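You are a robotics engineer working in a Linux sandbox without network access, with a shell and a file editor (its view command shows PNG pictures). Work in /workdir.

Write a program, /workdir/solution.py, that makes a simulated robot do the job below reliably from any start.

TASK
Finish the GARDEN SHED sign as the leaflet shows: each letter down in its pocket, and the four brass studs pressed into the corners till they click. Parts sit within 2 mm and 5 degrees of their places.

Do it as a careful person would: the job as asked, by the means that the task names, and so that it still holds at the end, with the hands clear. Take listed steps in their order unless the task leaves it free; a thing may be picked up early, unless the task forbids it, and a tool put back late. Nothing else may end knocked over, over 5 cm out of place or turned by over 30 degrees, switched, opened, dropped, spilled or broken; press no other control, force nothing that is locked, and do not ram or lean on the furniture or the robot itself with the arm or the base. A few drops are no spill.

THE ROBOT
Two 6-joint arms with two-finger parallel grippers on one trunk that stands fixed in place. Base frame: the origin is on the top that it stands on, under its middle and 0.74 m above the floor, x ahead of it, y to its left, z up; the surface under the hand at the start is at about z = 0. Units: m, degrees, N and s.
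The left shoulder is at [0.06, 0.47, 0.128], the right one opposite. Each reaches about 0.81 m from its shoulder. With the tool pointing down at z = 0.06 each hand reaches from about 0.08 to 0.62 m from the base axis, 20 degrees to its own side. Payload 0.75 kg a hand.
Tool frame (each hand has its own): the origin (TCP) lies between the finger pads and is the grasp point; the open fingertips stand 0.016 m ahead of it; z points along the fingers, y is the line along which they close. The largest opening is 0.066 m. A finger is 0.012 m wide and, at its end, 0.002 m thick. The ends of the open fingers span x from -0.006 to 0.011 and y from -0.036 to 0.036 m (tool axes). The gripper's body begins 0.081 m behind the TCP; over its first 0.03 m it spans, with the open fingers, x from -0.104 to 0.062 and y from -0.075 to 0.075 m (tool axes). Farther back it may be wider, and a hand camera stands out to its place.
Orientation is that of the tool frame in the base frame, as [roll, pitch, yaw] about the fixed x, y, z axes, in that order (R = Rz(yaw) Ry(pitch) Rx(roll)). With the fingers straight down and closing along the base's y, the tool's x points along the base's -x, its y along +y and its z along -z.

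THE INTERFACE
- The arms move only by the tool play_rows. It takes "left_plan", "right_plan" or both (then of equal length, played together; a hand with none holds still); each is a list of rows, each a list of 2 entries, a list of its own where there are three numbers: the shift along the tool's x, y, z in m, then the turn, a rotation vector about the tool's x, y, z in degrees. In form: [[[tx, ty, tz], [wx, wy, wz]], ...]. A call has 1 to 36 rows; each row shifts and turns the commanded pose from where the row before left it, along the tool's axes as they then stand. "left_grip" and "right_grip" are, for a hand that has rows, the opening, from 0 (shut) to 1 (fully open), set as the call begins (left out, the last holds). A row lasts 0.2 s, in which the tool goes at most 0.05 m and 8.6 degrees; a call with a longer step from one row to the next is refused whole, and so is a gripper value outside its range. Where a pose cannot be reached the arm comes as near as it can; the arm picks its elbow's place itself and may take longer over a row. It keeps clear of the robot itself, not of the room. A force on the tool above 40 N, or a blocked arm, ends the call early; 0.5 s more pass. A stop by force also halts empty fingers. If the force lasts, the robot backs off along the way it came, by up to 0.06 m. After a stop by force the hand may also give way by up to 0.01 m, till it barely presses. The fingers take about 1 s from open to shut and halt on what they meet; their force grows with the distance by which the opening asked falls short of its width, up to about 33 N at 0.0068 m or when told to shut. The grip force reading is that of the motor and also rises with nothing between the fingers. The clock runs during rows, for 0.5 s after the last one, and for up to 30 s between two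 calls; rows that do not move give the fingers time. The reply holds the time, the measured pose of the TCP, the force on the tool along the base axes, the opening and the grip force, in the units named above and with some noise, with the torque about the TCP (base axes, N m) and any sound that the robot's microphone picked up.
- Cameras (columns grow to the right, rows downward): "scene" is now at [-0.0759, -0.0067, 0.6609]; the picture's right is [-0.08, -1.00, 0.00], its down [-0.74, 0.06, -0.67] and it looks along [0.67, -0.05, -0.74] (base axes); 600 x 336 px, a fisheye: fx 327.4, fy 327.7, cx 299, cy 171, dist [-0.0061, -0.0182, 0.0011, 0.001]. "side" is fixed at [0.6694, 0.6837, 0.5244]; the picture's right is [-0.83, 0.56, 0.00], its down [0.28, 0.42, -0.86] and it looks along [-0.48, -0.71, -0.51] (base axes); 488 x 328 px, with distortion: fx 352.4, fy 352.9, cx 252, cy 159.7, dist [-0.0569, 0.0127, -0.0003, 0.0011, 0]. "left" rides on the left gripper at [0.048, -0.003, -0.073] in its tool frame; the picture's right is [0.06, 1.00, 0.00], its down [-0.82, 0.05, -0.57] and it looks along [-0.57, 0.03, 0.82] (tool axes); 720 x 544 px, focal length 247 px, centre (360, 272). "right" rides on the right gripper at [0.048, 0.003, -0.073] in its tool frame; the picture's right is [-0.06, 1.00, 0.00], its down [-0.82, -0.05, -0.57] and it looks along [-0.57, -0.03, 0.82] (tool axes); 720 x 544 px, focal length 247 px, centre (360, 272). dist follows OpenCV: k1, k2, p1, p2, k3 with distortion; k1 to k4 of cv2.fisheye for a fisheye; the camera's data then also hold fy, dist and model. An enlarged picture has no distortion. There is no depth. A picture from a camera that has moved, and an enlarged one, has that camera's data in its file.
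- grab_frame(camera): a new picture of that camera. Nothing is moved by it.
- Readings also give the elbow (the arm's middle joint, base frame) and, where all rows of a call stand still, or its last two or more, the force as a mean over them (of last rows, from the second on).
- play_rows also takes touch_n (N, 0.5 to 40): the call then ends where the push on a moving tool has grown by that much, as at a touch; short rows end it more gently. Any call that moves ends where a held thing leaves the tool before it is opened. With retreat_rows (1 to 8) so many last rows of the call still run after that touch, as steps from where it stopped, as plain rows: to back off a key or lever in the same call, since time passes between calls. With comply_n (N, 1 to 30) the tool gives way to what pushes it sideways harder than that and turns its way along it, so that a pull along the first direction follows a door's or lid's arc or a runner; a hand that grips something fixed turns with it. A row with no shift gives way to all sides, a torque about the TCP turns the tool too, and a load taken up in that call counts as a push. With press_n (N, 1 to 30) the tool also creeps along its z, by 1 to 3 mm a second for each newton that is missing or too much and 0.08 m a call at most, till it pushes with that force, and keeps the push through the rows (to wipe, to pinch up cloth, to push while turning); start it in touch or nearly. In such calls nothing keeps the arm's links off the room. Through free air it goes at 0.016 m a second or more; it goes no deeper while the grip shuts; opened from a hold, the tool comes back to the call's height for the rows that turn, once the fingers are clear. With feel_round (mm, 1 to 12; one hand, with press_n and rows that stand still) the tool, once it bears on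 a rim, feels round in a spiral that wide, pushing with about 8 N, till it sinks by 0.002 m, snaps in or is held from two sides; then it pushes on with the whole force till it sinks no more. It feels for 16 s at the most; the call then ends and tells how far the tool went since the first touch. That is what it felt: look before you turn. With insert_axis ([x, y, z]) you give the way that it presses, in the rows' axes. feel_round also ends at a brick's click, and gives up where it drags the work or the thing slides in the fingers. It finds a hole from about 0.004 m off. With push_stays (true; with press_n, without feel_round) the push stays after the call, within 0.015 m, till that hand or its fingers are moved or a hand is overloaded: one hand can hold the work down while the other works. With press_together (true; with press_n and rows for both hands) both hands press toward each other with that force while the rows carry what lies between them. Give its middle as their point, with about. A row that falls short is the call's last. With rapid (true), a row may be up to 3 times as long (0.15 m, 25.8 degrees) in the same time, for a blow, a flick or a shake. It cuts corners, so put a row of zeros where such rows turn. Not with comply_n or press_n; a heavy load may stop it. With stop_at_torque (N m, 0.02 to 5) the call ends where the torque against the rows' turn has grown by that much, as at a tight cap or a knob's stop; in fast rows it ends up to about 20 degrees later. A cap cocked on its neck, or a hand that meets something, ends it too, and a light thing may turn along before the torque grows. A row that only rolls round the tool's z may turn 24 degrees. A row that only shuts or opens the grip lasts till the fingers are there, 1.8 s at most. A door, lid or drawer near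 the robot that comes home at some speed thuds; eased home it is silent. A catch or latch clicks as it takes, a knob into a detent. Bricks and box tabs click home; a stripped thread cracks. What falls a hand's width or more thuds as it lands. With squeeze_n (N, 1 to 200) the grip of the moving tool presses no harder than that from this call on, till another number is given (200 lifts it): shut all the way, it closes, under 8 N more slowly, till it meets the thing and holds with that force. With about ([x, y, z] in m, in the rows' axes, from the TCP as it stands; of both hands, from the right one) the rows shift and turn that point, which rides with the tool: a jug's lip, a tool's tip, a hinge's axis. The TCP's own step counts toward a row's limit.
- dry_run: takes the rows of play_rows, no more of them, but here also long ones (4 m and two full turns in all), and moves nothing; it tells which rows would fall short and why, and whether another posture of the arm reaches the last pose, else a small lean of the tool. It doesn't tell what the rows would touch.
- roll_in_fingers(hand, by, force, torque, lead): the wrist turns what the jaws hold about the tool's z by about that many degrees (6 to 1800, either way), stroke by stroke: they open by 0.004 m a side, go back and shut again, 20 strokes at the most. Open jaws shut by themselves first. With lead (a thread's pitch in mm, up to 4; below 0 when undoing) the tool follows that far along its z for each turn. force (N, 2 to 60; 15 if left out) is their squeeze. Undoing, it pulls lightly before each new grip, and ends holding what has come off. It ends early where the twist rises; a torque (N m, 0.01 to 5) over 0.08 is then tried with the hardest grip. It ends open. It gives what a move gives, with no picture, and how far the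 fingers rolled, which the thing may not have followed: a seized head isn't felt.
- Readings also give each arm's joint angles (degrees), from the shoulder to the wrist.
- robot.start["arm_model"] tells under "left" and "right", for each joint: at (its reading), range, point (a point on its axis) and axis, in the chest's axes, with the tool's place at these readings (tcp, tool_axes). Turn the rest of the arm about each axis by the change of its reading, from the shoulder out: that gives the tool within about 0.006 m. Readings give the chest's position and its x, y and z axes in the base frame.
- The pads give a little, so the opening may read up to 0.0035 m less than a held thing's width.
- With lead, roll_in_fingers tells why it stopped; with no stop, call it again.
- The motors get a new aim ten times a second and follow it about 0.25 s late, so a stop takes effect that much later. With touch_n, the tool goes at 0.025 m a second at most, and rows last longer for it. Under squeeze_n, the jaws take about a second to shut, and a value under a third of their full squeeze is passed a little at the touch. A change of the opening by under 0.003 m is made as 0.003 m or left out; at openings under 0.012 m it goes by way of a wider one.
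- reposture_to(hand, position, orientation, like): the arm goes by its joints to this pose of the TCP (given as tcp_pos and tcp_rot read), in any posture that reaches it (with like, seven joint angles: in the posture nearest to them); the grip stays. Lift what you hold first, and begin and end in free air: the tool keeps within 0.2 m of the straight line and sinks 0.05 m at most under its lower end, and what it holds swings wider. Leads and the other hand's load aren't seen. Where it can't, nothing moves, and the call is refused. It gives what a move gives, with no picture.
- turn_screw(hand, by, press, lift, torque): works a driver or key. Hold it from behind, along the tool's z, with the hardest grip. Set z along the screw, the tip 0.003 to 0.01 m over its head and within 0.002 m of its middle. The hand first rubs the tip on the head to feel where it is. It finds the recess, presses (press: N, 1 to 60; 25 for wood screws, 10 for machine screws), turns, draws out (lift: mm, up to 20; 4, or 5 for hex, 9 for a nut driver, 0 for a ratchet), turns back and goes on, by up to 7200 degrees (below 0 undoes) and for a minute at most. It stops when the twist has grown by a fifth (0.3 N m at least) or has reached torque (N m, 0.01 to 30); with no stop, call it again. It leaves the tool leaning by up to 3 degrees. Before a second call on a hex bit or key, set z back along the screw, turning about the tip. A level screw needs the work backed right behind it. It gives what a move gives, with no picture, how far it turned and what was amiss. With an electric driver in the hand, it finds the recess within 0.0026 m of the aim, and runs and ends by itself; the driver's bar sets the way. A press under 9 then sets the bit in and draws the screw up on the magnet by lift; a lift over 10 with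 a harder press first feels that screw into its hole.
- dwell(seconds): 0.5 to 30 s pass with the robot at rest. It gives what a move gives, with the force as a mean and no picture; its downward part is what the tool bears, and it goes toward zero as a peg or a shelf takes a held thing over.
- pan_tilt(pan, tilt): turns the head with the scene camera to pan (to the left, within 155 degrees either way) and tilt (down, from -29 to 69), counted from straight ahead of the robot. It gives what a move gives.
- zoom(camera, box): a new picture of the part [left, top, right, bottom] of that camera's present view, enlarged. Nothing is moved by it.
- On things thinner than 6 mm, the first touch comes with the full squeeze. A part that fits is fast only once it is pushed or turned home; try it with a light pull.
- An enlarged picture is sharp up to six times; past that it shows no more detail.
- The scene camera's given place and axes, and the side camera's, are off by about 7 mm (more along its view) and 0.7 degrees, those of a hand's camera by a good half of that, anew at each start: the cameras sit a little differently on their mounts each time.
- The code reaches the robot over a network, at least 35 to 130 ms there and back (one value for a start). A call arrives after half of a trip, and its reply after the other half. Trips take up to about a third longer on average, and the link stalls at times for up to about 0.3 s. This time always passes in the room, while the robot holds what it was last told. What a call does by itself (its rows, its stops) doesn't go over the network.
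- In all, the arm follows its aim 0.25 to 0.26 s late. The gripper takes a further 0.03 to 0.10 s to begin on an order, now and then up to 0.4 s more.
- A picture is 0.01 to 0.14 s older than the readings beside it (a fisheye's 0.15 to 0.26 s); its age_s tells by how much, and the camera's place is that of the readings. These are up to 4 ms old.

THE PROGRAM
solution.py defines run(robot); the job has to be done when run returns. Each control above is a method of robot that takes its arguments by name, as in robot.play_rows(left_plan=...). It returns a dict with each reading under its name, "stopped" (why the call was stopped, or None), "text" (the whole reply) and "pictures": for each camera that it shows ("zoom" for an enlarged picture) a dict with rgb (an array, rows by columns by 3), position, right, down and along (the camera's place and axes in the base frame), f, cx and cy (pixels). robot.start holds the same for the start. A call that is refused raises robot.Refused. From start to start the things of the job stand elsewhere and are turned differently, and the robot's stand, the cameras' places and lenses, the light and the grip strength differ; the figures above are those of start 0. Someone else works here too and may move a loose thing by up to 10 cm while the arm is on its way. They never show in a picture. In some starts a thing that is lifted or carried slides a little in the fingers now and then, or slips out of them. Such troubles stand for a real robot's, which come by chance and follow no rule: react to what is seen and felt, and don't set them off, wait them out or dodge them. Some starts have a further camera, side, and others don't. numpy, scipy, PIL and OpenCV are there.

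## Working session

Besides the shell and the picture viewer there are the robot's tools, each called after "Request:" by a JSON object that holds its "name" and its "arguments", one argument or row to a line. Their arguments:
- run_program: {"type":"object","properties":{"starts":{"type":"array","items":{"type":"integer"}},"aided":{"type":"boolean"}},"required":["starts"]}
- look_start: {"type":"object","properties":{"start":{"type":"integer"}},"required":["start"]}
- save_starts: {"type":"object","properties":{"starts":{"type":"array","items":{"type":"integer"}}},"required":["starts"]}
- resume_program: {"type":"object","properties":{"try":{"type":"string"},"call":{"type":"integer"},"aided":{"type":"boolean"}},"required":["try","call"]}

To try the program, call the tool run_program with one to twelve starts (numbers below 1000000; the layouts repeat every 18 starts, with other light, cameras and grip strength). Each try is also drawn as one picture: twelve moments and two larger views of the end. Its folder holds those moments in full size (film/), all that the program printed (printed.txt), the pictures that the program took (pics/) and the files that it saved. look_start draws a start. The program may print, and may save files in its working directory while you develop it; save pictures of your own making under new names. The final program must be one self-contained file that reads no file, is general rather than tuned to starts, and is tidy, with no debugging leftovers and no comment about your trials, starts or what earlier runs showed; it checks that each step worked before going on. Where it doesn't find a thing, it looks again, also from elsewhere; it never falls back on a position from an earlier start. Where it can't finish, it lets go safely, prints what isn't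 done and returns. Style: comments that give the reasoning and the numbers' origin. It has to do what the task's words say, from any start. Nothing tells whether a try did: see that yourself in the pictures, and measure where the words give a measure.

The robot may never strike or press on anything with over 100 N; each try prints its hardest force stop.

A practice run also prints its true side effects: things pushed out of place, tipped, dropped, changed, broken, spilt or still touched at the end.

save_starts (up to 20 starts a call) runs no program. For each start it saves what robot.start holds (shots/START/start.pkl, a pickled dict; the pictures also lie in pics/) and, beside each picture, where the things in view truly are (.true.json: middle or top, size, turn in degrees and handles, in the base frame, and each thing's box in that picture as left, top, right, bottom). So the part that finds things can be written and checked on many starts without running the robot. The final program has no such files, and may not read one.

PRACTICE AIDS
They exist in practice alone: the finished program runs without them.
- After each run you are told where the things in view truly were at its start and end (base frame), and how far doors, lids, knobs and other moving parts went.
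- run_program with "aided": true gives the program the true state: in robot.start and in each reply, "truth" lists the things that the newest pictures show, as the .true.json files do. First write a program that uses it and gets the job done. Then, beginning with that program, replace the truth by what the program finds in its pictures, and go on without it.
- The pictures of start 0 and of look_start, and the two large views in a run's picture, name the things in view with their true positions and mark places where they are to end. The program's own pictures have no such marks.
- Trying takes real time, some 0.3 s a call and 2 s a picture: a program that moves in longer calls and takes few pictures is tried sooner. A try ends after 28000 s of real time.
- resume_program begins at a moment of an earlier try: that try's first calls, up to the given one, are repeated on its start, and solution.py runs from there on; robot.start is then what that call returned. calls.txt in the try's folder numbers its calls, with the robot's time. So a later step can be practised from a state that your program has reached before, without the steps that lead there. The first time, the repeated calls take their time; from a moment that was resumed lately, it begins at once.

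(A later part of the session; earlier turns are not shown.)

```bash
cd /workdir && cat src/i_job.py; cat tools/dev.py tools/drop.py
```

```text
# ---------------------------------------------------------------- the job

# The leaflet's steps as indices of PLACES: GAR, DEN, SHED, studs. Within a step the letters that
# are best held by their sides go first, while there is room for the fingers beside them.
ORDER = [[1], [0], [2], [5], [3], [4], [7], [6], [8], [9], STUDS]
# A part needs up to three lifts; this leaves room for several mishaps with each.
TRIES = 10
# Besides a step that fails and a call that is refused, a picture may be unfit to reckon with.
SETBACKS = Trouble, ValueError, cv2.error


class Job:
    def __init__(self, robot):
        self.setbacks = *SETBACKS, robot.Refused
        self.scene = Scene(robot)
        self.hands = [Hand(robot, name, self.scene) for name in ('left', 'right')]
        self.hands[0].partner, self.hands[1].partner = self.hands[::-1]
        self.viewpoints = []  # tool poses already looked from; a second look is better taken from elsewhere

    @property
    def shunned(self):
        return self.hands[0].shunned + self.hands[1].shunned

    @property
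    def holder(self):
        return next((hand for hand in self.hands if hand.held), None)

    def survey(self):
        for hand in self.hands:
            hand.park()
        self.scene.survey(self.scene.overview())

    def prepare(self):
        """See what lies where and calibrate both arms on the plaque, which has to lie still for that."""
        self.survey()
        before = self.scene.plaque
        for hand in self.hands:
            hand.get_bearings()
        self.survey()
        if length(gap(before, self.scene.plaque)) > 2:
            raise Trouble('the plaque has moved')

    def view_of(self, point, towards, distance):
        """Bring the handier camera to see a point from one of some directions; None if none can."""
        solids = self.scene.solids()
        _, tool, hand = min(((*vantage(hand, solids, point, toward, distance, self.viewpoints), hand)
                             for hand in self.hands for toward in towards), key=lambda option: option[0])
        if tool is not None:
            self.viewpoints.append(tool)
            hand.travel(tool)
            return hand

    def study_letter(self, part):
        scene = self.scene
        face = part.pose[:3, 2] * [1, 1, 0]
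        hand = self.view_of(part.point, [(0, 0, 1.2) + face, (0, 0, 1.2) - face], 170)
        scene.parts.remove(part)
        if hand:
            view = hand.look(part.point, 65)
            points = [point for point in scene.strangers(view, 'A', hand.fingers())
                      if length(point - part.point) < 45]
            names, colour = set(scene.wanted()) - {'stud'}, colour_of(view, 'A')
            blockers = scene.blockers() + hand.fingers()
            found = [fit for point in [part.point, *points[:2]] if points
                     for fit in which_letter(scene.gallery, view, point, names, blockers, colour)]
            _, name, fit = max(found, key=lambda fit: fit[0], default=(0, None, None))
            if name and fit.score > GOOD:
                scene.parts.append(Part(name, scene.letter_from(view, name, fit), True))

    def study_stud(self, part):
        """A stud is small and shiny, so it takes two views to tell where and how it lies."""
        scene, point, sights = self.scene, part.point, []
        ahead, aside = turn(Z, heading(point - self.hands[int(point[Y] < 0)].shoulder))[:3, :2].T
        for count, lean in enumerate((aside, -aside, -ahead, ahead)):
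            if len(sights) == 2 or (count == 2 and not sights):
                break
            hand = self.view_of(point, [(0, 0, 1) + 0.4 * lean], 135)
            if hand:
                view = hand.look(point, 50)
                near = [other for other in scene.strangers(view, 'stud', hand.fingers(), part)
                        if length(other - point) < 45]
                if near:
                    point = min(near, key=lambda other: length(other - point))
                    sights.append((view, point, scene.blockers(part) + hand.fingers()))
        scene.parts.remove(part)
        if len(sights) < 2:
            return
        # The point nearest to both lines of sight; should they run alike, it stays about where it is.
        across = [np.eye(3) - 0.997 * np.outer(*[unit(seen - view.eye)] * 2) for view, seen, _ in sights]
        point = np.linalg.solve(sum(across), sum(a @ seen for a, (_, seen, _) in zip(across, sights)))
        fits = [stud_fits(view, point, blockers) for view, _, blockers in sights]
        (_, one), (_, other) = max(zip(*fits), key=lambda pair: pair[0][0] + pair[1][0])
        if min(one.score, other.score) > 0.5:
            pose = nudge(one.pose, gap(one.pose, other.pose) / 2)
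            # An upright stud may have its peg in a hole; any other lies on top of something.
            pose = pose if tilt_of(pose) < 20 else scene.rest('stud', pose, pose[:3, 3] + [0, 0, 100])
            scene.parts.append(Part('stud', pose, True))

    def study(self):
        """Look closely at all that is in doubt; what turns out to be nothing is dropped."""
        doubtful = [part for part in self.scene.parts if not part.sure]
        for part in sorted(doubtful, key=lambda part: part.point[Y]):
            (self.study_stud if part.name == 'stud' else self.study_letter)(part)

    def search(self, name):
        """The loose parts of a name. If none is known, the hands look: the head can't see behind things."""
        scene = self.scene
        names = [part.name for part in scene.parts]
        if name not in names:
            # A letter of which there seem to be too many may be the missing one.
            for part in scene.parts:
                part.sure &= names.count(part.name) <= scene.wanted().count(part.name)
            self.study()
        spots = [np.array([x, y, 0]) for x in (300, 120, 480) for y in (380, 190, 0, -190, -380)]
        while not (parts := [part for part in scene.parts if part.name == name]) and spots:
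            spot = spots.pop(0)
            if hand := self.view_of(spot, [(0, 0, 1)], 260):
                scene.find_parts(hand.look(spot, 150), hand.fingers())
                self.study()
        return parts

    def fetch(self, parts, places):
        """Pick up the one of some parts that is easiest to bring to one of some places; returns its route."""
        # Where no grasp leaves the usual room, a tight one has to do.
        for give in (0, 3):
            routes = [Route(self.scene, self.hands, part, places, self.shunned, give) for part in parts]
            options = [option for option in ((*route.first(), route) for route in routes) if option[0] < np.inf]
            if options:
                _, hand, pose, grasp, width, route = min(options, key=lambda option: option[0])
                hand.take(route.part, pose, grasp, width, route.gape)
                return route
        raise Trouble(f'no {PLACES[places[0]][0]} can be reached')

    def press(self, k, pose):
        """Press on the highest spot of a part's top, with the fingers as upright as an arm can hold them."""
        name = PLACES[k][0]
        triangles = SHAPES[name].triangles
        tops = triangles[triangles[..., Z].min(1) == triangles[..., Z].max()].mean(1)
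        spots = carry(pose, [(0, 0, 8)] if name == 'stud' else tops)
        # Lean only across the fingertips' narrow way, so that they still touch with their middle.
        tools = shift(*spots[spots[:, Z].argmax()]) @ STANCES[abs(STANCES[:, 2, 0]) < 0.01] @ shift(-TIP_X, 0, -TIP_Z)
        solids, lean = self.scene.solids(), (180 - tilt_of(tools)) / 24
        options = [(*easiest(hand, tools, strain(hand, shift(z=10) @ tools, 0, solids, self.shunned) + lean), hand)
                   for hand in self.hands]
        _, tool, hand = min(options, key=lambda option: option[0])
        if tool is None:
            raise Trouble(f'the {name} cannot be pressed')
        hand.shunned.append(shift(z=10) @ tool)
        hand.press(k, pose, tool)
        return hand

    def settle(self, k, seat, pose, proud):
        """Count a part as in its place; a letter that stands proud there is first pushed down."""
        name = PLACES[k][0]
        if name != 'stud' and proud > 1.5:
            if self.press(k, pose).inspect(name, seat, self.scene.plaque)[1] > 2:
                raise Trouble(f'the {name} still stands proud')
        self.scene.filled.add(k)

    def advance(self, places):
        """Make one step toward finishing one of some places; returns whether a part is under way."""
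        scene, name = self.scene, PLACES[places[0]][0]
        empty = [k for k in places if k not in scene.filled]
        if self.holder:
            if self.holder.held.name != name or not empty or scene.covering(empty):
                self.holder.put(anywhere(scene, self.holder))
                return False
            return self.deliver(Route(scene, self.hands, self.holder.held, empty, self.shunned))
        self.study()
        for part in scene.parts:
            # What has come to lie in its place by itself stays there.
            if found := scene.socket(part.name, part.pose):
                scene.parts.remove(part)
                self.settle(*found, part.pose, standing(part.name, part.pose, scene.plaque @ found[1])[:, Z].max())
                return False
        if empty != places:
            self.fasten(places[0])
            return False
        if strays := scene.covering(empty):
            self.fetch(strays[:1], [k for k, place in enumerate(PLACES) if place[0] == strays[0].name])
            return True
        return self.deliver(self.fetch(self.search(name), empty))

    def deliver(self, route):
        """Bring the held part to its place, or to the table for a better grasp; true while it is under way."""
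        hand = self.holder
        k, pose = route.next(hand, inv(hand.held.pose), hand.width)
        if k is None:
            hand.put(pose)
            return True
        self.settle(k, pose, *hand.insert(k, pose))
        return not self.scene.done(k)

    def fasten(self, k):
        """Press a stud until it clicks."""
        self.scene.filled.remove(k)
        try:
            self.press(k, self.scene.plaque @ PLACES[k][1])
        finally:
            self.scene.filled.add(k)

    def next_places(self, tries):
        """The open places of the earliest step, an unclicked stud first. What keeps failing waits till last."""
        scene = self.scene
        for limit in (TRIES, 2 * TRIES):
            for step in ORDER:
                places = [k for k in step if not scene.done(k) and tries[k] < limit]
                if places:
                    return sorted(places, key=lambda k: k not in scene.filled)

    def work(self):
        tries, setbacks = [0] * len(PLACES), 0
        prepared = under_way = False
        while setbacks < 5 * TRIES:
            try:
                if not prepared:
                    self.prepare()
                elif not under_way:
                    self.survey()
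                prepared, under_way = True, False
                places = self.next_places(tries)
                if not places:
                    return
                tries[places[0]] += 1
                under_way = self.advance(places)
            except self.setbacks as trouble:
                print(f'Trying again: {trouble}')
                setbacks += 1
                self.calm()

    def calm(self):
        for hand in self.hands:
            try:
                hand.back_off()
            except self.setbacks as trouble:
                print(f'While backing off: {trouble}')

    def finish(self):
        """Set down what is still held, take the hands away and say what isn't done."""
        for _ in range(3):
            try:
                if self.holder:
                    self.holder.put(anywhere(self.scene, self.holder))
                for hand in self.hands:
                    hand.park()
                break
            except self.setbacks as trouble:
                print(f'While finishing: {trouble}')
                self.calm()
        undone = [f'{name} (place {k + 1}) ' + ('has not clicked' if k in self.scene.filled else 'is not in')
                  for k, (name, _) in enumerate(PLACES) if not self.scene.done(k)]
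        print('Not done: ' + '; '.join(undone) if undone else 'The sign is finished.')


def run(robot):
    job = Job(robot)
    job.work()
    job.finish()


# ================= development wrapper (not part of the final program) =================
import os, pickle, time, traceback, builtins
np.set_printoptions(precision=2, suppress=True, linewidth=220)
os.makedirs('dv', exist_ok=True)
_T = open('trace.txt', 'w'); _S = dict(n=0, calls=0, t=0, truth=None, t0=time.time()); _META = []; _CTL = []
def tr(*a):
    _T.write(f"{_S['calls']:4d} {_S['t']:6.0f} v{_S['n']:<3d} " + ' '.join(map(str, a)) + '\n'); _T.flush()
def ps(T): return f'[{T[0,3]:.1f} {T[1,3]:.1f} {T[2,3]:.1f} t{tilt_of(T):.0f} az{heading(T[:3,2]):.0f} h{heading(T[:3,0]):.0f}]'
class Spy:
    def __init__(s, r): s._r = r
    def __getattr__(s, k):
        f = getattr(s._r, k)
        if k in ('start', 'Refused') or not callable(f): return f
        def g(**kw):
            r = f(**kw); _S['calls'] += 1; _S['t'] = r.get('time_s', _S['t'])
            if 'truth' in r and r['truth']: _S['truth'] = r['truth']['things'] if isinstance(r['truth'], dict) else r['truth']
            ex = [l for l in r['text'].split('\n') if l and not re.match(r'(left|right)_|time_s|chest|head|\w+ joints allow', l)]
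            if k == 'play_rows' and (ex or r['stopped']): tr('   !', r['stopped'], ' | '.join(ex)[:300])
            return r
        return g
def truly(point):
    L = [t for t in _S['truth'] or [] if 'cut' in t['name'] or 'stud' in t['name']]
    if not L: return ''
    t = min(L, key=lambda t: length(np.array(t['centre']) * 1000 - point))
    return f"(truly {t['name'][:6]} {np.array(t['centre'])*1000-point} t{t.get('tilt')} y{t.get('yaw')})"
def keepview(v, **kw):
    _S['n'] += 1; v.index = _S['n']
    cv2.imwrite(f"dv/{v.index:03d}.jpg", v.rgb[..., ::-1].astype(np.uint8), [cv2.IMWRITE_JPEG_QUALITY, 96])
    v.meta = dict(n=v.index, f=v.f, cx=v.centre[0] + .5, cy=v.centre[1] + .5, pose=v.pose, grey=v.grey, drawn=[], **kw); _META.append(v.meta)
def wrap(cls, name, after=None, before=None):
    f = getattr(cls, name)
    def g(s, *a, **k):
        c = before(s, *a, **k) if before else None
        r = f(s, *a, **k)
        if after: after(s, r, c, *a, **k)
        return r
    setattr(cls, name, g)
def state(sc): return dict(plaque=sc.plaque, filled=set(sc.filled), parts=[(p.name, p.pose, p.sure) for p in sc.parts], boards=[p for _, p in sc.boards], by=[(b.half, b.middle, p) for b, p in sc.bystanders])
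wrap(Arm, 'look', lambda s, v, c, *a, **k: keepview(v, hand=s.name, tool=s.tool, opening=s.opening, state=state(s.scene)))
wrap(Scene, 'overview', lambda s, v, c: keepview(v, hand='scene', state=state(s)))
def _sv(s, r, c, v):
    v.meta.update(pose=v.pose, grey=v.grey, after=state(s))
    tr('SURVEY', ps(s.plaque), 'filled', len(s.filled), 'new:', ' '.join(f"{p.name}{'' if p.sure else '?'}{ps(p.pose)}" for p in s.parts if p not in c), 'gone:', [p.name for p in c if p not in s.parts], f'real {time.time()-_S["t0"]:.0f}')
wrap(Scene, 'survey', _sv, lambda s, v: list(s.parts))
wrap(Hand, 'get_bearings', lambda s, r, c: tr('BEARINGS', s.name, len(s.sightings), 'mount', gap(s.stated_mount, s.mount), 'err', s.errors[:6], 'res', np.array([length(gap(s.pose_at(q), T)[:3]) for q, T in s.sightings]), 'grey', s.grey))
def _rf(s, r, c, name, pose, *a):
    f, v = r; v.meta['drawn'].append((name, f.pose)); v.meta['guess'] = (name, pose); tr('    refit', name, f'{f.score:.2f} n{f.count}', gap(pose, f.pose))
wrap(Hand, 'refit', _rf)
def _ch(s, v, c, *a, **k):
    if length(gap(c, s.held.pose)) > 3: tr('    held changed', gap(c, s.held.pose))
    v.meta['drawn'] = [(s.held.name, s.tool @ s.held.pose)]
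wrap(Hand, 'check_hold', _ch, lambda s, *a, **k: s.held.pose.copy())
def _cp(s, P, c, close, plaque, part):
    T = s.tool @ s.held.pose if s.held else part[1]; rel = inv(P) @ T
    seat = min([q @ m for n, q in PLACES if SHAPES[n] is part[0] for m in SAME[n]], key=lambda q: length(gap(q, rel)))
    close.meta['drawn'].append(('plaque', P)); tr('    plaque', gap(plaque, P), 'rel', gap(seat, rel), 'F', s.force)
wrap(Hand, 'check_plaque', _cp)
def _st(s, r, c, part): tr('STUDY', part.name, ps(part.pose), '->', ' '.join(f'{p.name}{ps(p.pose)}{truly(p.point)}' for p in s.scene.parts if p not in c))
for _n in ('study_letter', 'study_stud'): wrap(Job, _n, _st, lambda s, p: list(s.scene.parts))
wrap(Route, 'first', lambda s, r, c: tr('  route', s.part.name, ps(s.part.pose), f'cost {r[0]:.2f}', r[1].name, r[4], f'lean {180-tilt_of(r[2]@r[3]):.0f}'))
wrap(Hand, 'take', lambda s, r, c, *a: tr('  taken', f'w {s.opening:.1f}', 'vs plan', gap(inv(a[2]), s.held.pose)), lambda s, p, pose, g, w, gp: tr('TAKE', s.name, p.name, ps(pose), 'q', s.joints_for(pose @ g).round(), 'room', hand_room((pose @ g)[None], w + GAPE, s.scene.solids(p))))
wrap(Hand, 'put', None, lambda s, pose: tr('PUT', s.name, s.held.name, ps(pose), f'lean {180-tilt_of(pose@inv(s.held.pose)):.0f}', 'q', s.joints_for(pose @ inv(s.held.pose)).round()))
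wrap(Hand, 'insert', lambda s, r, c, *a: tr('  IN proud', f'{r[1]:.1f}', 'snapped', a[0] in s.scene.clicked), lambda s, k, seat: tr('INSERT', s.name, s.held.name, k, f'lean {180-tilt_of(s.scene.plaque@seat@inv(s.held.pose)):.0f}', 'q', s.joints_for(s.scene.plaque @ seat @ inv(s.held.pose)).round()))
wrap(Hand, 'press', lambda s, r, c, *a: tr('  pressed', a[0] in s.scene.clicked), lambda s, n, pose, tool: tr('PRESS', s.name, n, f'lean {180-tilt_of(tool):.0f}', 'q', s.joints_for(tool).round()))
wrap(Hand, 'move', lambda s, r, c, tool, speed, **k: speed <= 35 and tr('      move', speed, 'err', gap(tool, s.tool)[:3], 'F', s.force))
wrap(Hand, 'bear_down', lambda s, r, c, f: tr('      bear', gap(c, s.tool)[:3], 'F', s.force), lambda s, f: s.tool)
wrap(Hand, 'grip', lambda s, r, c, w: tr('      grip', w, f'{s.opening:.1f}'))
wrap(Drive, 'follow', lambda s, r, c, path, free=True, **k: _CTL.append(dict(h=s.name, q0=c[0], c0=c[1], path=np.array(path), cmd=s.command, got=s.joints, free=free, leads=c[2], held=bool(s.held))), lambda s, *a, **k: (s.joints, s.command, s.leads.copy()))
def print(*a):
    tr('PRINT', *a); builtins.print(*a)
_run = run
def run(robot):
    spy = Spy(robot)
    if 'arm_model' not in robot.start or not {'left', 'right'} <= set(robot.start.get('pictures') or {}):
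        st = dict(robot.start); pics = {h: robot.grab_frame(camera=h)['pictures'][h] for h in ('left', 'right')}
        st['pictures'] = pics; tr('RESUMED', list(st))
        if 'arm_model' not in st: st['arm_model'] = pickle.load(open('/workdir/shots/0/start.pkl', 'rb'))['arm_model']
        spy.start = st
    try: _run(spy)
    except Exception: tr(traceback.format_exc()); builtins.print(traceback.format_exc()[-900:])
    finally:
        tr('END real', round(time.time() - _S['t0'])); pickle.dump(_META, open('meta.pkl', 'wb')); pickle.dump(_CTL, open('ctl.pkl', 'wb'))

# forced slips (development only)
_RNG = np.random.default_rng(int(re.search(r'start(\d+)', os.getcwd()).group(1)))
_glide = Arm.glide; _DROPS = [0 if int(re.search(r'start(\d+)', os.getcwd()).group(1)) >= 1000 else 99]
def _slippy(s, knots, speed, **k):
    if getattr(s, 'held', None) and speed == 220 and _DROPS[0] < 6 and _RNG.random() < 0.33:
        _DROPS[0] += 1
        ways = np.cumsum(length(np.diff(s.pose_at(np.vstack([s.joints, knots]))[:, :3, 3], axis=0)))
        n = max(1, int(np.searchsorted(ways, _RNG.random() ** 0.6 * ways[-1])))
        _glide(s, knots[:n], speed, **k); tr('DROP', s.held.name, ps(s.tool @ s.held.pose))
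        s.grip(s.width + 8); s.grip(0)
        raise Trouble('forced slip')
    _glide(s, knots, speed, **k)
Arm.glide = _slippy
wrap(Job, 'finish', lambda s, r, c: tr('TILTS', [(t['name'][4:5], t.get('tilt')) for t in _S['truth'] or [] if 'cut' in t['name'] and abs(t.get('tilt') or 0) > 2]))
```

```bash
cd /workdir && grep -n "" runs/020_start123/trace.txt | awk -F: '$0 ~ /v10[0-9]|v11[0-9]|v12[0-9]|v13[0-2]/' | cut -c1-220 | head -120; cat tools/vv.py
```

```text
198: 302    434 v100     refit S 0.82 n250 [0.4  0.36 0.13 0.21 0.13 0.23]
199: 305    438 v100       move 30 err [-0.94 -1.39 -6.17] F [ 7.3  5.3 -2.1]
200: 306    440 v100       grip 0 44.6
201: 308    442 v101     refit S 0.81 n166 [ 0.03  0.64 -0.32  0.91  0.46 -0.05]
202: 308    442 v101   taken w 44.6 vs plan [ 1.17  0.01 -5.38  0.15  1.28 -0.03]
203: 308    442 v101 PUT right S [115.0 -30.0 14.3 t20 az180 h0] lean 16 q [75. 28. 92. 18. 67. 68.]
204: 310    448 v102     refit S 0.84 n167 [ 0.08 -0.05 -0.06 -0.1  -0.07 -0.05]
205: 312    452 v102       move 25 err [1.01 0.73 1.72] F [0.4 0.  3.2]
206: 313    453 v102       grip 56.0 55.8
207: 316    457 v103 STUDY S [115.0 -30.0 14.3 t20 az180 h0] -> S[117.0 -30.1 8.9 t0 az0 h-2](truly cut s  [-0.97 -2.92  0.12] t0 y177.0)
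208: 316    457 v103   route S [117.0 -30.1 8.9 t0 az0 h-2] cost 0.12 left 46 lean 0
209: 316    457 v103 TAKE left S [117.0 -30.1 8.9 t0 az0 h-2] q [-84.  37.  74.   1.  69. -80.] room [9.38]
210: 320    468 v104     refit S 0.86 n250 [-0.51  0.08  0.45  0.02 -0.5   0.05]
211: 323    472 v104       move 30 err [ 0.1  -0.21 -0.11] F [-0.4 -1.9  2.2]
212: 324    474 v104       grip 0 44.6
213: 326    476 v105     refit S 0.77 n231 [ 0.29 -0.01  0.08  0.02  0.08  0.21]
214: 326    476 v105   taken w 44.6 vs plan [-0.36 -0.   -0.36 -0.   -0.15 -0.06]
215: 326    476 v105 INSERT left S 6 lean 0 q [-70.  30.  83.   0.  67. 136.]
216: 328    484 v106     refit S 0.81 n231 [-0.05  0.02  0.01 -0.2  -0.22  0.16]
217: 329    484 v107     plaque [-0.21  0.09  0.92  0.13 -0.12 -0.02] rel [ 0.04 -0.58 24.12 -0.18 -0.02  0.16] F [ 0.2 -2.8  1.4]
218: 331    486 v108     refit S 0.82 n231 [-0.02  0.01 -0.05  0.1   0.03  0.02]
219: 332    486 v109     plaque [-0.01 -0.16 -0.37  0.06  0.11 -0.03] rel [-0.16  1.08 25.79  0.29  0.23  0.1 ] F [-0.4  1.4 -2.4]
220: 334    489 v109       move 25 err [ 0.06 -0.33 -0.49] F [-0.9  2.8  0.8]
221: 335    490 v109       move 25 err [ 0.75  0.18 -0.09] F [ 0.6 -2.7  2.1]
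222: 336    491 v109       move 25 err [0.15 0.48 0.31] F [0.7 1.3 2.2]
223: 337    492 v109       move 25 err [-0.35  0.27  1.21] F [ 0.5 -1.2  2.4]
224: 338    493 v109       move 25 err [-0.45  0.67  0.01] F [-1.4  1.7  1.7]
225: 339    495 v109       move 15 err [ 0.57 -0.22  5.61] F [-1.3  2.6 16.8]
226: 340    495 v110     refit S 0.84 n231 [ 0.05  0.01  0.1  -0.08 -0.02 -0.02]
227: 341    495 v111     plaque [-0.13  0.09  0.19 -0.21  0.07 -0.  ] rel [ 0.83 -0.02  6.37  0.05 -0.09  0.31] F [-1.3  2.6 16.8]
228: 344    500 v111       move 25 err [ 0.12 -0.83 -0.1 ] F [ 2.9 -6.6  0.1]
229: 345    501 v111       move 25 err [ 0.02 -0.63 -0.13] F [ 2.2 -7.  -0.7]
230: 346    502 v111       move 25 err [-0.38  0.47 -3.04] F [ 3.  -7.5  0.1]
231: 347    504 v111       move 15 err [ 0.53 -0.02  2.16] F [ 1.  -2.3  3. ]
232: 348    504 v112     refit S 0.85 n175 [ 0.25 -0.13 -0.01  0.07 -0.05  0.1 ]
233: 349    504 v113 PRINT Trying again: the plaque is not where it was
234: 357    516 v114 SURVEY [309.0 42.2 27.0 t0 az0 h-24] filled 7 new:  gone: [] real 731
235: 357    516 v114 INSERT left S 6 lean 0 q [-70.  30.  83.   0.  67. 136.]
236: 360    525 v115     refit S 0.81 n231 [-0.14  0.05 -0.05  0.13  0.41 -0.03]
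237: 361    525 v116     plaque [-0.25 -0.16  0.85  0.17 -0.02 -0.09] rel [ 1.93  1.86 27.85 -0.34  0.01  0.17] F [ 0.7 -1.7  2.7]
238: 363    529 v116       move 25 err [-0.01 -0.01 -0.33] F [ 0.4 -0.1  1.9]
239: 364    530 v116       move 25 err [-0.01 -0.01  0.77] F [ 1.2 -1.1  2.4]
240: 365    531 v116       move 25 err [-0.4   0.2  -0.54] F [ 1.1 -1.6  1.7]
241: 366    532 v116       move 25 err [-0.3 -0.  -0.6] F [0.  0.1 1.6]
242: 367    534 v116       move 15 err [ 0.51 -0.11  0.28] F [ 0.  -0.2  2.5]
243: 368    534 v117     refit S 0.85 n166 [ 0.15 -0.02  0.09 -0.04 -0.52 -0.  ]
244: 369    534 v118 PRINT Trying again: the plaque is not where it was
245: 377    546 v119 SURVEY [309.0 42.3 27.0 t0 az0 h-24] filled 7 new:  gone: [] real 783
246: 377    546 v119 INSERT left S 6 lean 0 q [-70.  30.  83.   0.  67. 136.]
247: 380    556 v120     refit S 0.82 n231 [-0.14  0.03 -2.53 -0.05  0.39 -0.02]
248: 381    556 v121     plaque [-0.39 -0.23  0.5   0.23 -0.02 -0.05] rel [ 0.44  0.08 25.98 -0.02  0.13 -0.26] F [ 0.8 -1.6  2.9]
249: 383    559 v121       move 25 err [ 0.4  -0.07 -1.01] F [ 0.7 -1.5  3.2]
250: 384    560 v121       move 25 err [-0.7  -0.19 -0.79] F [-0.3  0.9  1. ]
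251: 385    561 v121       move 25 err [ 0.49  0.42 -0.41] F [ 0.4 -0.2  1.9]
252: 386    562 v121       move 25 err [ 0.2  -0.18  0.2 ] F [ 0.9 -1.3  3. ]
253: 387    564 v121       move 15 err [-0.19 -0.2   3.79] F [ 0.4  0.3 12. ]
254: 388    564 v122     refit S 0.85 n183 [ 0.03 -0.06  0.57 -1.22 -1.26 -0.12]
255: 389    564 v123 PRINT Trying again: the plaque is not where it was
256: 397    576 v124 SURVEY [308.9 42.3 27.0 t0 az0 h-24] filled 7 new:  gone: [] real 834
257: 397    576 v124 INSERT left S 6 lean 2 q [-70.  29.  83.   1.  66. -45.]
258: 399    581 v125     refit S 0.81 n232 [ 0.11 -0.01 -0.1  -0.09 -0.54  0.08]
259: 400    581 v126     plaque [ 0.04 -0.18  0.6  -0.01  0.02 -0.09] rel [-0.5  -1.19 27.58  0.25 -0.54  0.26] F [ 1. -1.  3.]
260: 402    584 v126       move 25 err [-0.41  0.11 -0.45] F [-3.   7.5 -1.2]
261: 403    586 v126       move 25 err [-0.11  0.12 -0.06] F [ 1.  -1.   2.2]
262: 404    588 v126       move 15 err [-0.09 -0.01 -0.34] F [0.1 1.4 2.7]
263: 405    588 v127     refit S 0.88 n158 [-0.09  0.03  0.13  0.14  0.11 -0.11]
264: 406    588 v128     plaque [-0.1   0.06 -0.02 -0.13 -0.08  0.01] rel [-0.3   0.13  0.9   0.53  0.63 -0.13] F [0.1 1.4 2.7]
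265: 407    589 v128       move 15 err [ 0.21 -0.6   1.6 ] F [ 2.2  0.1 13.2]
266: 408    591 v128       grip 52 51.8
267: 410    593 v129     refit S 0.90 n175 [ 0.01 -0.46 -0.11  0.32  0.2  -0.09]
268: 411    593 v130     plaque [ 0.07 -0.13  0.14  0.15 -0.    0.02] rel [ 0.06 -0.3  -0.2   0.07  0.25 -0.11] F [-0.3  0.8 -4.5]
269: 411    593 v130   IN proud -0.1 snapped False
270: 417    599 v131 SURVEY [309.0 42.2 27.0 t0 az0 h-24] filled 8 new:  gone: [] real 873
271: 417    599 v131   route E [299.5 -309.7 26.0 t0 az0 h67] cost 0.19 right 46 lean 0
272: 417    599 v131 TAKE right E [299.5 -309.7 26.0 t0 az0 h67] q [ 33.  -1. 129.   0.  53. -31.] room [9.49]
273: 419    603 v132     refit E 0.86 n200 [-0.59  0.73  0.19  0.19 -0.27  0.93]
274: 422    607 v132       move 30 err [-0.14 -0.06 -0.2 ] F [-0.9 -0.1  4.2]
275: 423    609 v132       grip 0 44.6
"""vv.py RUN v1 v2 ... : sheet of logged views with what was fitted drawn in"""
from dbg import *
def load(run):
    d=glob.glob(f'/workdir/runs/{run}')[0];return d,{m['n']:m for m in pickle.load(open(d+'/meta.pkl','rb'))}
def view(d,m):
    return View(dict(m,rgb=cv2.imread(f"{d}/dv/{m['n']:03d}.jpg")[...,::-1]),m['pose'],m['grey'])
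def render(d,m,size=400,over=True):
    v=view(d,m);im=canvas(v);B=jaws(FINGERS,m['opening'],m['tool']) if 'tool' in m else []
    if over:
        for n,p in m['drawn']: draw(im,v,[(PLAQUE if n=='plaque' else SHAPES[n],np.eye(4))],p,B)
        if m['hand']=='scene' and 'after' in m:
            for n,p,s in m['after']['parts']: draw(im,v,alone(n),p)
    k=size/im.shape[1];return label(cv2.resize(im,None,fx=k,fy=k,interpolation=cv2.INTER_AREA),f"{d[-7:]} v{m['n']} {m['hand']}")
if __name__=='__main__':
    ims=[];size=400;n=3;over=True
    for a in sys.argv[1:]:
        if a.startswith('-s'): size=int(a[2:]);n=max(1,1250//size)
        elif a=='-raw': over=False
        elif a.isdigit(): ims.append(render(d,M[int(a)],size,over))
        else: d,M=load(a)
    sheet(ims,min(n,len(ims)))
```

```bash
cd /workdir && grep -E "DROP|STUDY|SURVEY|PRINT|TAKE|route" runs/020_start1005/trace.txt | cut -c1-230 | sed -n 8,60p; echo; grep -E "DROP|STUDY|SURVEY|PRINT|TAKE|route" runs/020_start1006/trace.txt | cut -c1-230 | sed -n 30,70p
```

```text
  55    101 v22  STUDY stud [442.0 416.0 12.0 t0 az0 h0] -> stud[445.8 418.6 9.3 t48 az86 h86](truly brass  [-4.84  2.44 -1.31] t48 y-131.0)
  55    101 v22    route A [325.2 364.4 26.0 t0 az0 h-88] cost 0.16 left 34 lean 8
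  55    101 v22  TAKE left A [325.2 364.4 26.0 t0 az0 h-88] q [-20.   2. 126.  -3.  59. -20.] room [9.47]
  64    119 v24  DROP A [268.9 89.9 70.6 t0 az-140 h-27]
  66    122 v24  PRINT Trying again: forced slip
  72    128 v25  SURVEY [312.1 34.7 27.0 t0 az0 h-25] filled 0 new: A?[266.7 91.6 35.9 t0 az0 h-20] stud?[560.0 -360.0 12.0 t0 az0 h0] gone: [] real 161
  76    136 v27  STUDY stud [560.0 -360.0 12.0 t0 az0 h0] -> stud[562.3 -362.9 7.9 t180 az112 h179](truly brass  [0.7  4.94 1.09] t180 y40.0)
  80    147 v28  STUDY A [266.7 91.6 35.9 t0 az0 h-20] -> A[266.3 90.8 36.1 t0 az0 h-21](truly cut a  [-3.27  2.24 -0.09] t0 y-20.0)
  80    147 v28    route A [266.3 90.8 36.1 t0 az0 h-21] cost 0.09 left 34 lean 0
  80    147 v28  TAKE left A [266.3 90.8 36.1 t0 az0 h-21] q [ -62.   20.   96.    1.   63. -131.] room [9.59]
  89    160 v30  DROP A [264.6 84.0 70.0 t0 az-140 h-25]
  91    163 v30  PRINT Trying again: forced slip
  97    169 v31  SURVEY [312.1 34.7 27.0 t0 az0 h-25] filled 0 new: A?[260.3 83.1 35.9 t0 az0 h-26] gone: [] real 210
  99    175 v32  STUDY A [260.3 83.1 35.9 t0 az0 h-26] -> A[264.1 83.3 29.0 t3 az124 h-26](truly cut a  [-4.12  2.68  0.05] t0 y-25.0)
 105    180 v33  SURVEY [312.1 34.7 27.0 t0 az0 h-25] filled 1 new:  gone: [] real 226
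 105    180 v33    route G [365.9 -202.9 26.0 t0 az0 h-82] cost 0.72 right 34 lean 15
 105    180 v33  TAKE right G [365.9 -202.9 26.0 t0 az0 h-82] q [ 46.  12. 114. -13.  45.  47.] room [9.51]
 150    226 v48  SURVEY [312.1 34.8 27.0 t0 az0 h-25] filled 2 new:  gone: [] real 302
 150    226 v48    route R [230.7 329.8 17.1 t90 az-162 h22] cost 7.41 left 18 lean 7
 150    226 v48  TAKE left R [230.7 329.8 17.1 t90 az-162 h22] q [-43. -10. 139.   4.  57.  26.] room [14.]
 168    258 v52  STUDY R [130.0 165.0 17.8 t40 az-132 h48] -> R[130.1 166.5 9.0 t0 az0 h52](truly cut r  [-5.06  0.49 -0.03] t0 y52.0)
 168    258 v52    route R [130.1 166.5 9.0 t0 az0 h52] cost 0.43 left 46 lean 0
 168    258 v52  TAKE left R [130.1 166.5 9.0 t0 az0 h52] q [-80.   6. 124.   1.  49.  48.] room [9.53]
 179    283 v54  DROP R [242.5 90.2 73.1 t1 az-71 h1]
 181    286 v54  PRINT Trying again: forced slip
 187    293 v55  SURVEY [312.1 34.8 27.0 t0 az0 h-25] filled 2 new:  gone: [] real 381
 221    348 v68  STUDY R [651.7 171.7 25.3 t128 az158 h-63] -> 
 223    353 v69  STUDY D [624.0 202.8 22.2 t40 az-18 h-100] -> 
 225    359 v70  STUDY R [589.8 226.7 28.8 t60 az-12 h56] -> 
 234    379 v73  STUDY E [576.1 -157.4 28.9 t83 az87 h1] -> 
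 236    381 v74  PRINT Trying again: no R can be reached
 242    389 v75  SURVEY [312.1 34.8 27.0 t0 az0 h-25] filled 2 new:  gone: [] real 488
 282    466 v90  PRINT Trying again: no R can be reached
 288    473 v91  SURVEY [312.1 34.8 27.0 t0 az0 h-25] filled 2 new:  gone: [] real 575
 314    521 v101 STUDY D [-3.8 -460.1 25.3 t78 az-61 h30] -> 
 326    547 v105 STUDY N [622.8 -74.4 26.9 t56 az-3 h-52] -> 
 328    549 v106 STUDY N [586.6 -69.6 21.0 t100 az175 h138] -> 
 332    559 v107 STUDY E [580.4 65.7 28.5 t69 az-11 h72] -> 
 338    572 v109 PRINT Trying again: no R can be reached
 344    577 v110 SURVEY [312.1 34.7 27.0 t0 az0 h-25] filled 2 new:  gone: [] real 682
 384    652 v125 PRINT Trying again: no R can be reached
 390    658 v126 SURVEY [312.1 34.8 27.0 t0 az0 h-25] filled 2 new:  gone: [] real 764
 430    751 v140 STUDY E [563.7 -29.0 20.9 t62 az-3 h-13] -> 
 432    758 v141 STUDY D [576.2 6.1 29.2 t85 az-100 h166] -> 
 436    768 v142 STUDY R [583.8 61.5 25.0 t56 az-13 h131] -> 
 442    782 v144 STUDY R [575.2 -152.1 19.6 t85 az97 h42] -> E[601.0 -114.4 27.8 t64 az144 h61](truly cut s  [-91.96 -33.56  -9.83] t46 y88.0)
 444    786 v145 STUDY N [614.1 -146.0 29.3 t102 az-77 h25] -> 
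 446    789 v146 PRINT Trying again: no R can be reached
 452    795 v147 SURVEY [312.1 34.7 27.0 t0 az0 h-25] filled 2 new:  gone: ['E'] real 906
 468    830 v153 STUDY stud [224.0 6.0 12.0 t0 az0 h0] -> 
 498    887 v164 STUDY H [593.2 236.7 27.6 t56 az-13 h44] -> 
 505    907 v166 STUDY R [559.1 -103.4 26.4 t65 az-3 h46] -> 
 507    908 v167 STUDY D [587.4 -85.3 19.0 t78 az-2 h8] -> R[590.0 -88.4 24.7 t120 az177 h55](truly cut s  [-81.04 -59.62  -6.65] t46 y88.0)

 203    337 v64    route R [238.9 257.5 17.2 t89 az-170 h20] cost 4.40 left 46 lean 22
 203    337 v64  TAKE left R [238.9 257.5 17.2 t89 az-170 h20] q [ -70.   -5.  138.   31.   46. -105.] room [14.]
 219    364 v68  STUDY R [115.0 30.0 17.8 t40 az180 h0] -> R[122.3 30.0 8.9 t0 az0 h-0](truly cut r  [-11.31  -7.99   0.11] t0 y0.0)
 219    364 v68    route R [122.3 30.0 8.9 t0 az0 h-0] cost 0.41 right 46 lean 0
 219    364 v68  TAKE right R [122.3 30.0 8.9 t0 az0 h-0] q [85. 34. 79.  1. 68. 81.] room [9.39]
 252    414 v77  SURVEY [325.4 -75.9 27.0 t0 az0 h175] filled 3 new:  gone: [] real 537
 252    414 v77    route N [378.3 187.1 26.1 t0 az0 h-73] cost 0.30 left 34 lean 15
 252    414 v77  TAKE left N [378.3 187.1 26.1 t0 az0 h-73] q [-38.  25.  92. -12.  71. 127.] room [9.58]
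 283    454 v86  SURVEY [325.4 -75.9 27.0 t0 az0 h175] filled 4 new:  gone: [] real 593
 283    454 v86    route D [455.5 276.9 26.1 t0 az0 h26] cost 1.20 left 34 lean 22
 283    454 v86    route D [444.0 -332.1 25.9 t0 az0 h-97] cost 0.09 right 46 lean 0
 283    454 v86  TAKE right D [444.0 -332.1 25.9 t0 az0 h-97] q [ 19.  17. 104.   2.  60. -68.] room [9.42]
 332    511 v99  SURVEY [325.4 -76.0 27.0 t0 az0 h175] filled 5 new:  gone: [] real 680
 332    511 v99    route E [283.2 -343.5 25.9 t0 az0 h129] cost 0.22 right 46 lean 0
 332    511 v99    route E [378.5 252.2 25.9 t0 az0 h-5] cost 1.24 left 46 lean 22
 332    511 v99  TAKE right E [283.2 -343.5 25.9 t0 az0 h129] q [ 28.  -8. 138.   1.  51.  75.] room [9.42]
 365    546 v110 SURVEY [325.4 -76.0 27.0 t0 az0 h175] filled 6 new:  gone: [] real 736
 365    546 v110   route H [480.2 -273.2 26.0 t0 az0 h-79] cost 0.13 right 34 lean 0
 365    546 v110 TAKE right H [480.2 -273.2 26.0 t0 az0 h-79] q [24. 26. 89.  1. 65.  9.] room [9.54]
 374    562 v112 DROP H [415.8 -111.7 68.6 t1 az67 h-147]
 376    564 v112 PRINT Trying again: forced slip
 382    570 v113 SURVEY [325.4 -76.0 27.0 t0 az0 h175] filled 6 new:  gone: [] real 765
 416    626 v126 STUDY E [621.1 78.6 24.9 t63 az-90 h-52] -> 
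 422    643 v128 STUDY E [583.2 -205.9 23.3 t73 az171 h30] -> 
 424    645 v129 STUDY D [587.2 -145.5 22.0 t52 az-11 h-53] -> 
 426    647 v130 STUDY D [573.4 -91.9 21.0 t68 az0 h-29] -> 
 428    649 v131 STUDY E [570.7 -53.1 27.0 t68 az0 h-55] -> 
 434    657 v134 STUDY D [589.0 -336.9 19.8 t81 az90 h47] -> E[572.8 -291.2 28.5 t86 az0 h-85](truly brass  [ -29.77 -133.79  -19.54] t180 y-69.0)
 434    657 v134 PRINT Trying again: no H can be reached
 440    666 v135 SURVEY [325.4 -76.0 27.0 t0 az0 h175] filled 6 new:  gone: ['E'] real 872
 478    737 v149 STUDY E [418.2 -139.4 29.3 t71 az-69 h11] -> 
 482    747 v151 STUDY E [573.0 -209.1 20.9 t70 az0 h-15] -> 
 484    751 v152 STUDY H [586.5 -174.2 24.1 t88 az-90 h-6] -> 
 488    758 v154 STUDY E [611.8 -329.6 26.1 t85 az98 h9] -> E[641.4 -348.4 27.0 t57 az90 h40](truly brass  [-98.35 -76.61 -18.01] t180 y-69.0)
 488    758 v154 PRINT Trying again: no H can be reached
 494    766 v155 SURVEY [325.4 -76.0 27.0 t0 az0 h175] filled 6 new:  gone: ['E'] real 981
 528    827 v168 STUDY E [610.2 81.1 28.0 t62 az-90 h9] -> 
 535    845 v170 STUDY D [404.7 -127.8 42.2 t48 az-147 h-75] -> 
 539    851 v172 PRINT Trying again: no H can be reached
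 545    857 v173 SURVEY [325.4 -76.0 27.0 t0 az0 h175] filled 6 new:  gone: [] real 1077
 587    932 v189 STUDY E [592.2 -336.9 25.1 t98 az-90 h161] -> 
```

```bash
cd /workdir && python tools/vv.py -s410 -raw 020_start123 109 111 112 113 118 123 && cp v/a.png v/a1.png; python tools/vv.py -s620 -raw 020_start1005 55 020_start1006 113; cat tools/t5.py tools/dbg.py
```

```text
from vv import *
import lib
lib.Gallery=lambda:None
def scene_at(m):
    st=m.get('state');sc=Scene(None);sc.plaque=st['plaque'];sc.filled=st['filled'];sc.boards=[(BOARD,p) for p in st['boards']]
    sc.bystanders=[(block(h[0],h[1],c[2]-h[2],c[2]+h[2]),p) for h,c,p in st['by']];sc.parts=[Part(*p) for p in st['parts']];return sc
if __name__=='__main__':
  ims=[]
  for run,vs,P in (('013_start56',(16,17,43),(532,-260,12)),('013_start62',(13,14,36),(546,-202,12))):
    d,M=load(run)
    for n in vs:
        m=M[n];v=view(d,m);sc=scene_at(m);F=jaws(FINGERS,m['opening'],m['tool'])
        part=min(sc.parts,key=lambda p:length(p.point-P));pts=sc.strangers(v,'stud',F,part);print(run,n,pts)
        fs=stud_fits(v,np.array(pts[0]),sc.blockers(part)+F);o=np.argsort([-f[0] for f in fs])[:3]
        print([(k,round(fs[k][0],2),round(fs[k][1].score,2)) for k in o],fs[o[0]][1].pose[:3,3])
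        im=canvas(v);im[colour_of(v,'stud')>0,0]=255;draw(im,v,alone('stud'),fs[o[0]][1].pose);ims.append(cv2.resize(im,None,fx=.55,fy=.55))
  sheet(ims,3)
import sys,pickle,glob,time
sys.path.insert(0,'/workdir/tools')
from lib import *
np.set_printoptions(precision=2,suppress=True,linewidth=200)
def L(s): return pickle.load(open(glob.glob(f'/workdir/runs/00[67]_start{s}/log.pkl')[0],'rb'))
def TR(s): return pickle.load(open(glob.glob(f'/workdir/runs/00[67]_start{s}/truth.pkl')[0],'rb'))
def campose(p): return frame(Rotation.from_matrix(np.array([p['right'],p['down'],p['along']]).T).as_matrix(),np.array(p['position'])*1000)
def readpose(r,h): return frame(Rotation.from_euler('xyz',r[h+'_tcp_rot'],degrees=True).as_matrix(),np.array(r[h+'_tcp_pos'])*1000)
def canvas(view,k=1,gamma=0.75):
    im=(255*(view.rgb[:,:,::-1]/255)**gamma).astype(np.uint8)
    return cv2.resize(im,None,fx=k,fy=k,interpolation=cv2.INTER_CUBIC)
def draw(im,view,pieces,pose,blockers=(),k=1,col=None):
    o=Outline(view,pieces,pose,blockers,most=3000)
    if len(o)==0: return im
    _,uv,_=o.drawn(pose);_,t,_=o.measure(pose,1.5)
    for u,w in zip(uv,t):
        u=(u+.5)*k-.5
        cv2.circle(im,(int(u[0]*16),int(u[1]*16)),12,col or (0,int(255*w),int(255*(1-w))),-1,cv2.LINE_AA,4)
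    return im
def sheet(ims,n,path='/workdir/v/a.png'):
    ims=list(ims)
    h=max(i.shape[0] for i in ims);w=max(i.shape[1] for i in ims)
    ims=[cv2.copyMakeBorder(i,0,h-i.shape[0],0,w-i.shape[1],0) for i in ims]
    while len(ims)%n: ims.append(ims[0]*0)
    cv2.imwrite(path,np.vstack([np.hstack(ims[i:i+n]) for i in range(0,len(ims),n)]))
def crop(im,view,P,half,size,k=1):
    u=(view.project(P)+.5)*k;h=int(half*view.scale(P)*k)
    return cv2.resize(cv2.getRectSubPix(im,(2*h,2*h),tuple(map(float,u))),(size,size),interpolation=cv2.INTER_AREA)
def label(im,s):
    cv2.putText(im,s,(2,12),0,.42,(0,0,0),3);cv2.putText(im,s,(2,12),0,.42,(255,255,0),1);return im
def mosaic0(pics,f=1000.):
    lo=np.min([-np.array([p['cx'],p['cy']])/p['f'] for p in pics],0);hi=np.max([(np.array(p['rgb'].shape[1::-1])-[p['cx'],p['cy']])/p['f'] for p in pics],0)
    size=((hi-lo)*f).astype(int);out=np.zeros((size[1],size[0],3),np.uint8);c=-lo*f
    for p in pics:
        k=f/p['f'];o=c-.5-k*(np.array([p['cx'],p['cy']])-.5)
        cv2.warpAffine(p['rgb'],np.array([[k,0,o[0]],[0,k,o[1]]]),tuple(size),out,cv2.INTER_LINEAR,cv2.BORDER_TRANSPARENT)
    return dict(pics[0],rgb=out,f=f,cx=c[0],cy=c[1])
def sview(s):
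    lg=L(s);tr=TR(s)
    m=mosaic0([lg[k]['pic'] for k in (1,2,4,3)]);v=View(m,campose(m))
    t=[t for t in tr if 'plaque' in t['name']][0]
    PL=shift(t['centre'][0]*1000,t['centre'][1]*1000,27)@turn(Z,t['yaw']);P=[(PLAQUE,np.eye(4))]
    f=Fit([v],P,PL,[15,15,15,2,2,2],3,start=slide(v,P,PL,25,grain=2)[0])
    v.pose=PL@inv(f.pose)@v.pose
    v.grey=np.median(v.colours_at(np.array([[x,y,0.] for x in(100,130) for y in range(-300,301,20)])),0)
    return v,tr,PL
def hgrey(lg,h):
    e=[e for e in lg if e['cam']==h and e['tag']=='board'][0];v=View(e['pic'],campose(e['pic']));s=1 if h=='left' else -1
    px=v.rgb[::4,::4].reshape(-1,3);px=px[(px.mean(1)>70)&(px.mean(1)<235)];lo=np.log(px)@CONTRAST
    px=px[(lo[:,1]>-.3)&(lo[:,2]>-.35)];lo=np.log(px)@CONTRAST
    return np.median(px[lo[:,2]<np.percentile(lo[:,2],30)],0)
_G=[]
def scene_of(s):
    import lib
    lg=L(s)
    if not _G: _G.append(Gallery());lib.Gallery=lambda:_G[0]
    sc=Scene(None);v=mosaic([lg[k]['pic'] for k in (2,4,3)],campose(lg[2]['pic']));sc.survey(v);return sc,v
class FakeRobot:
    start=pickle.load(open('/workdir/shots/0/start.pkl','rb'))
def load_scene(s):
    import lib
    lib.Gallery=lambda:None
    d=pickle.load(open(f'/tmp/sc{s}.pkl','rb'));sc=Scene(None);sc.plaque=d['plaque'];sc.boards=[(BOARD,p) for p in d['boards']]
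    sc.bystanders=[(block(h[0],h[1],m[2]-h[2],m[2]+h[2]),p) for h,m,p in d['by']]
    sc.parts=[Part(*p) for p in d['parts'] if p[0]!='stud' and p[1][0,3]<620]
    for t in TR(s):
        if 'stud' in t['name']:
            R=turn(Z,t['yaw'])@turn(Y,t['tilt']);c=carry(inv(d['W']),np.array(t['centre'])*1000)
            c=c+1.25*R[:3,2];c[2]=21 if c[2]>15 else underside('stud',R)
            sc.parts.append(Part('stud',shift(*c)@R,True))
    return sc
def scatter(x,y,c,title,xl=None,yl=None,size=(310,270)):
    x,y,c=map(np.asarray,(x,y,c));W,H=size;im=np.full((H,W,3),255,np.uint8)
    xl=xl or np.percentile(x,[.2,99.8]);yl=yl or np.percentile(y,[.2,99.8])
    cc=cv2.applyColorMap((30+200*(c-c.min())/(np.ptp(c)+1e-9)).astype(np.uint8)[:,None],cv2.COLORMAP_JET)[:,0]
    U=lambda x:30+(x-xl[0])/(xl[1]-xl[0])*(W-35);V=lambda y:H-15-(y-yl[0])/(yl[1]-yl[0])*(H-32)
    for t in np.linspace(*xl,5): cv2.line(im,(int(U(t)),15),(int(U(t)),H-15),(225,)*3);cv2.putText(im,f'{t:.3g}',(int(U(t))-16,H-3),0,.33,(0,0,0))
    for t in np.linspace(*yl,5): cv2.line(im,(30,int(V(t))),(W,int(V(t))),(225,)*3);cv2.putText(im,f'{t:.2f}',(0,int(V(t))),0,.3,(0,0,0))
    for a,b,k in zip(U(x),V(y),cc): cv2.circle(im,(int(a),int(b)),1,tuple(map(int,k)),-1)
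    cv2.putText(im,title,(34,11),0,.4,(0,0,0));return im
```

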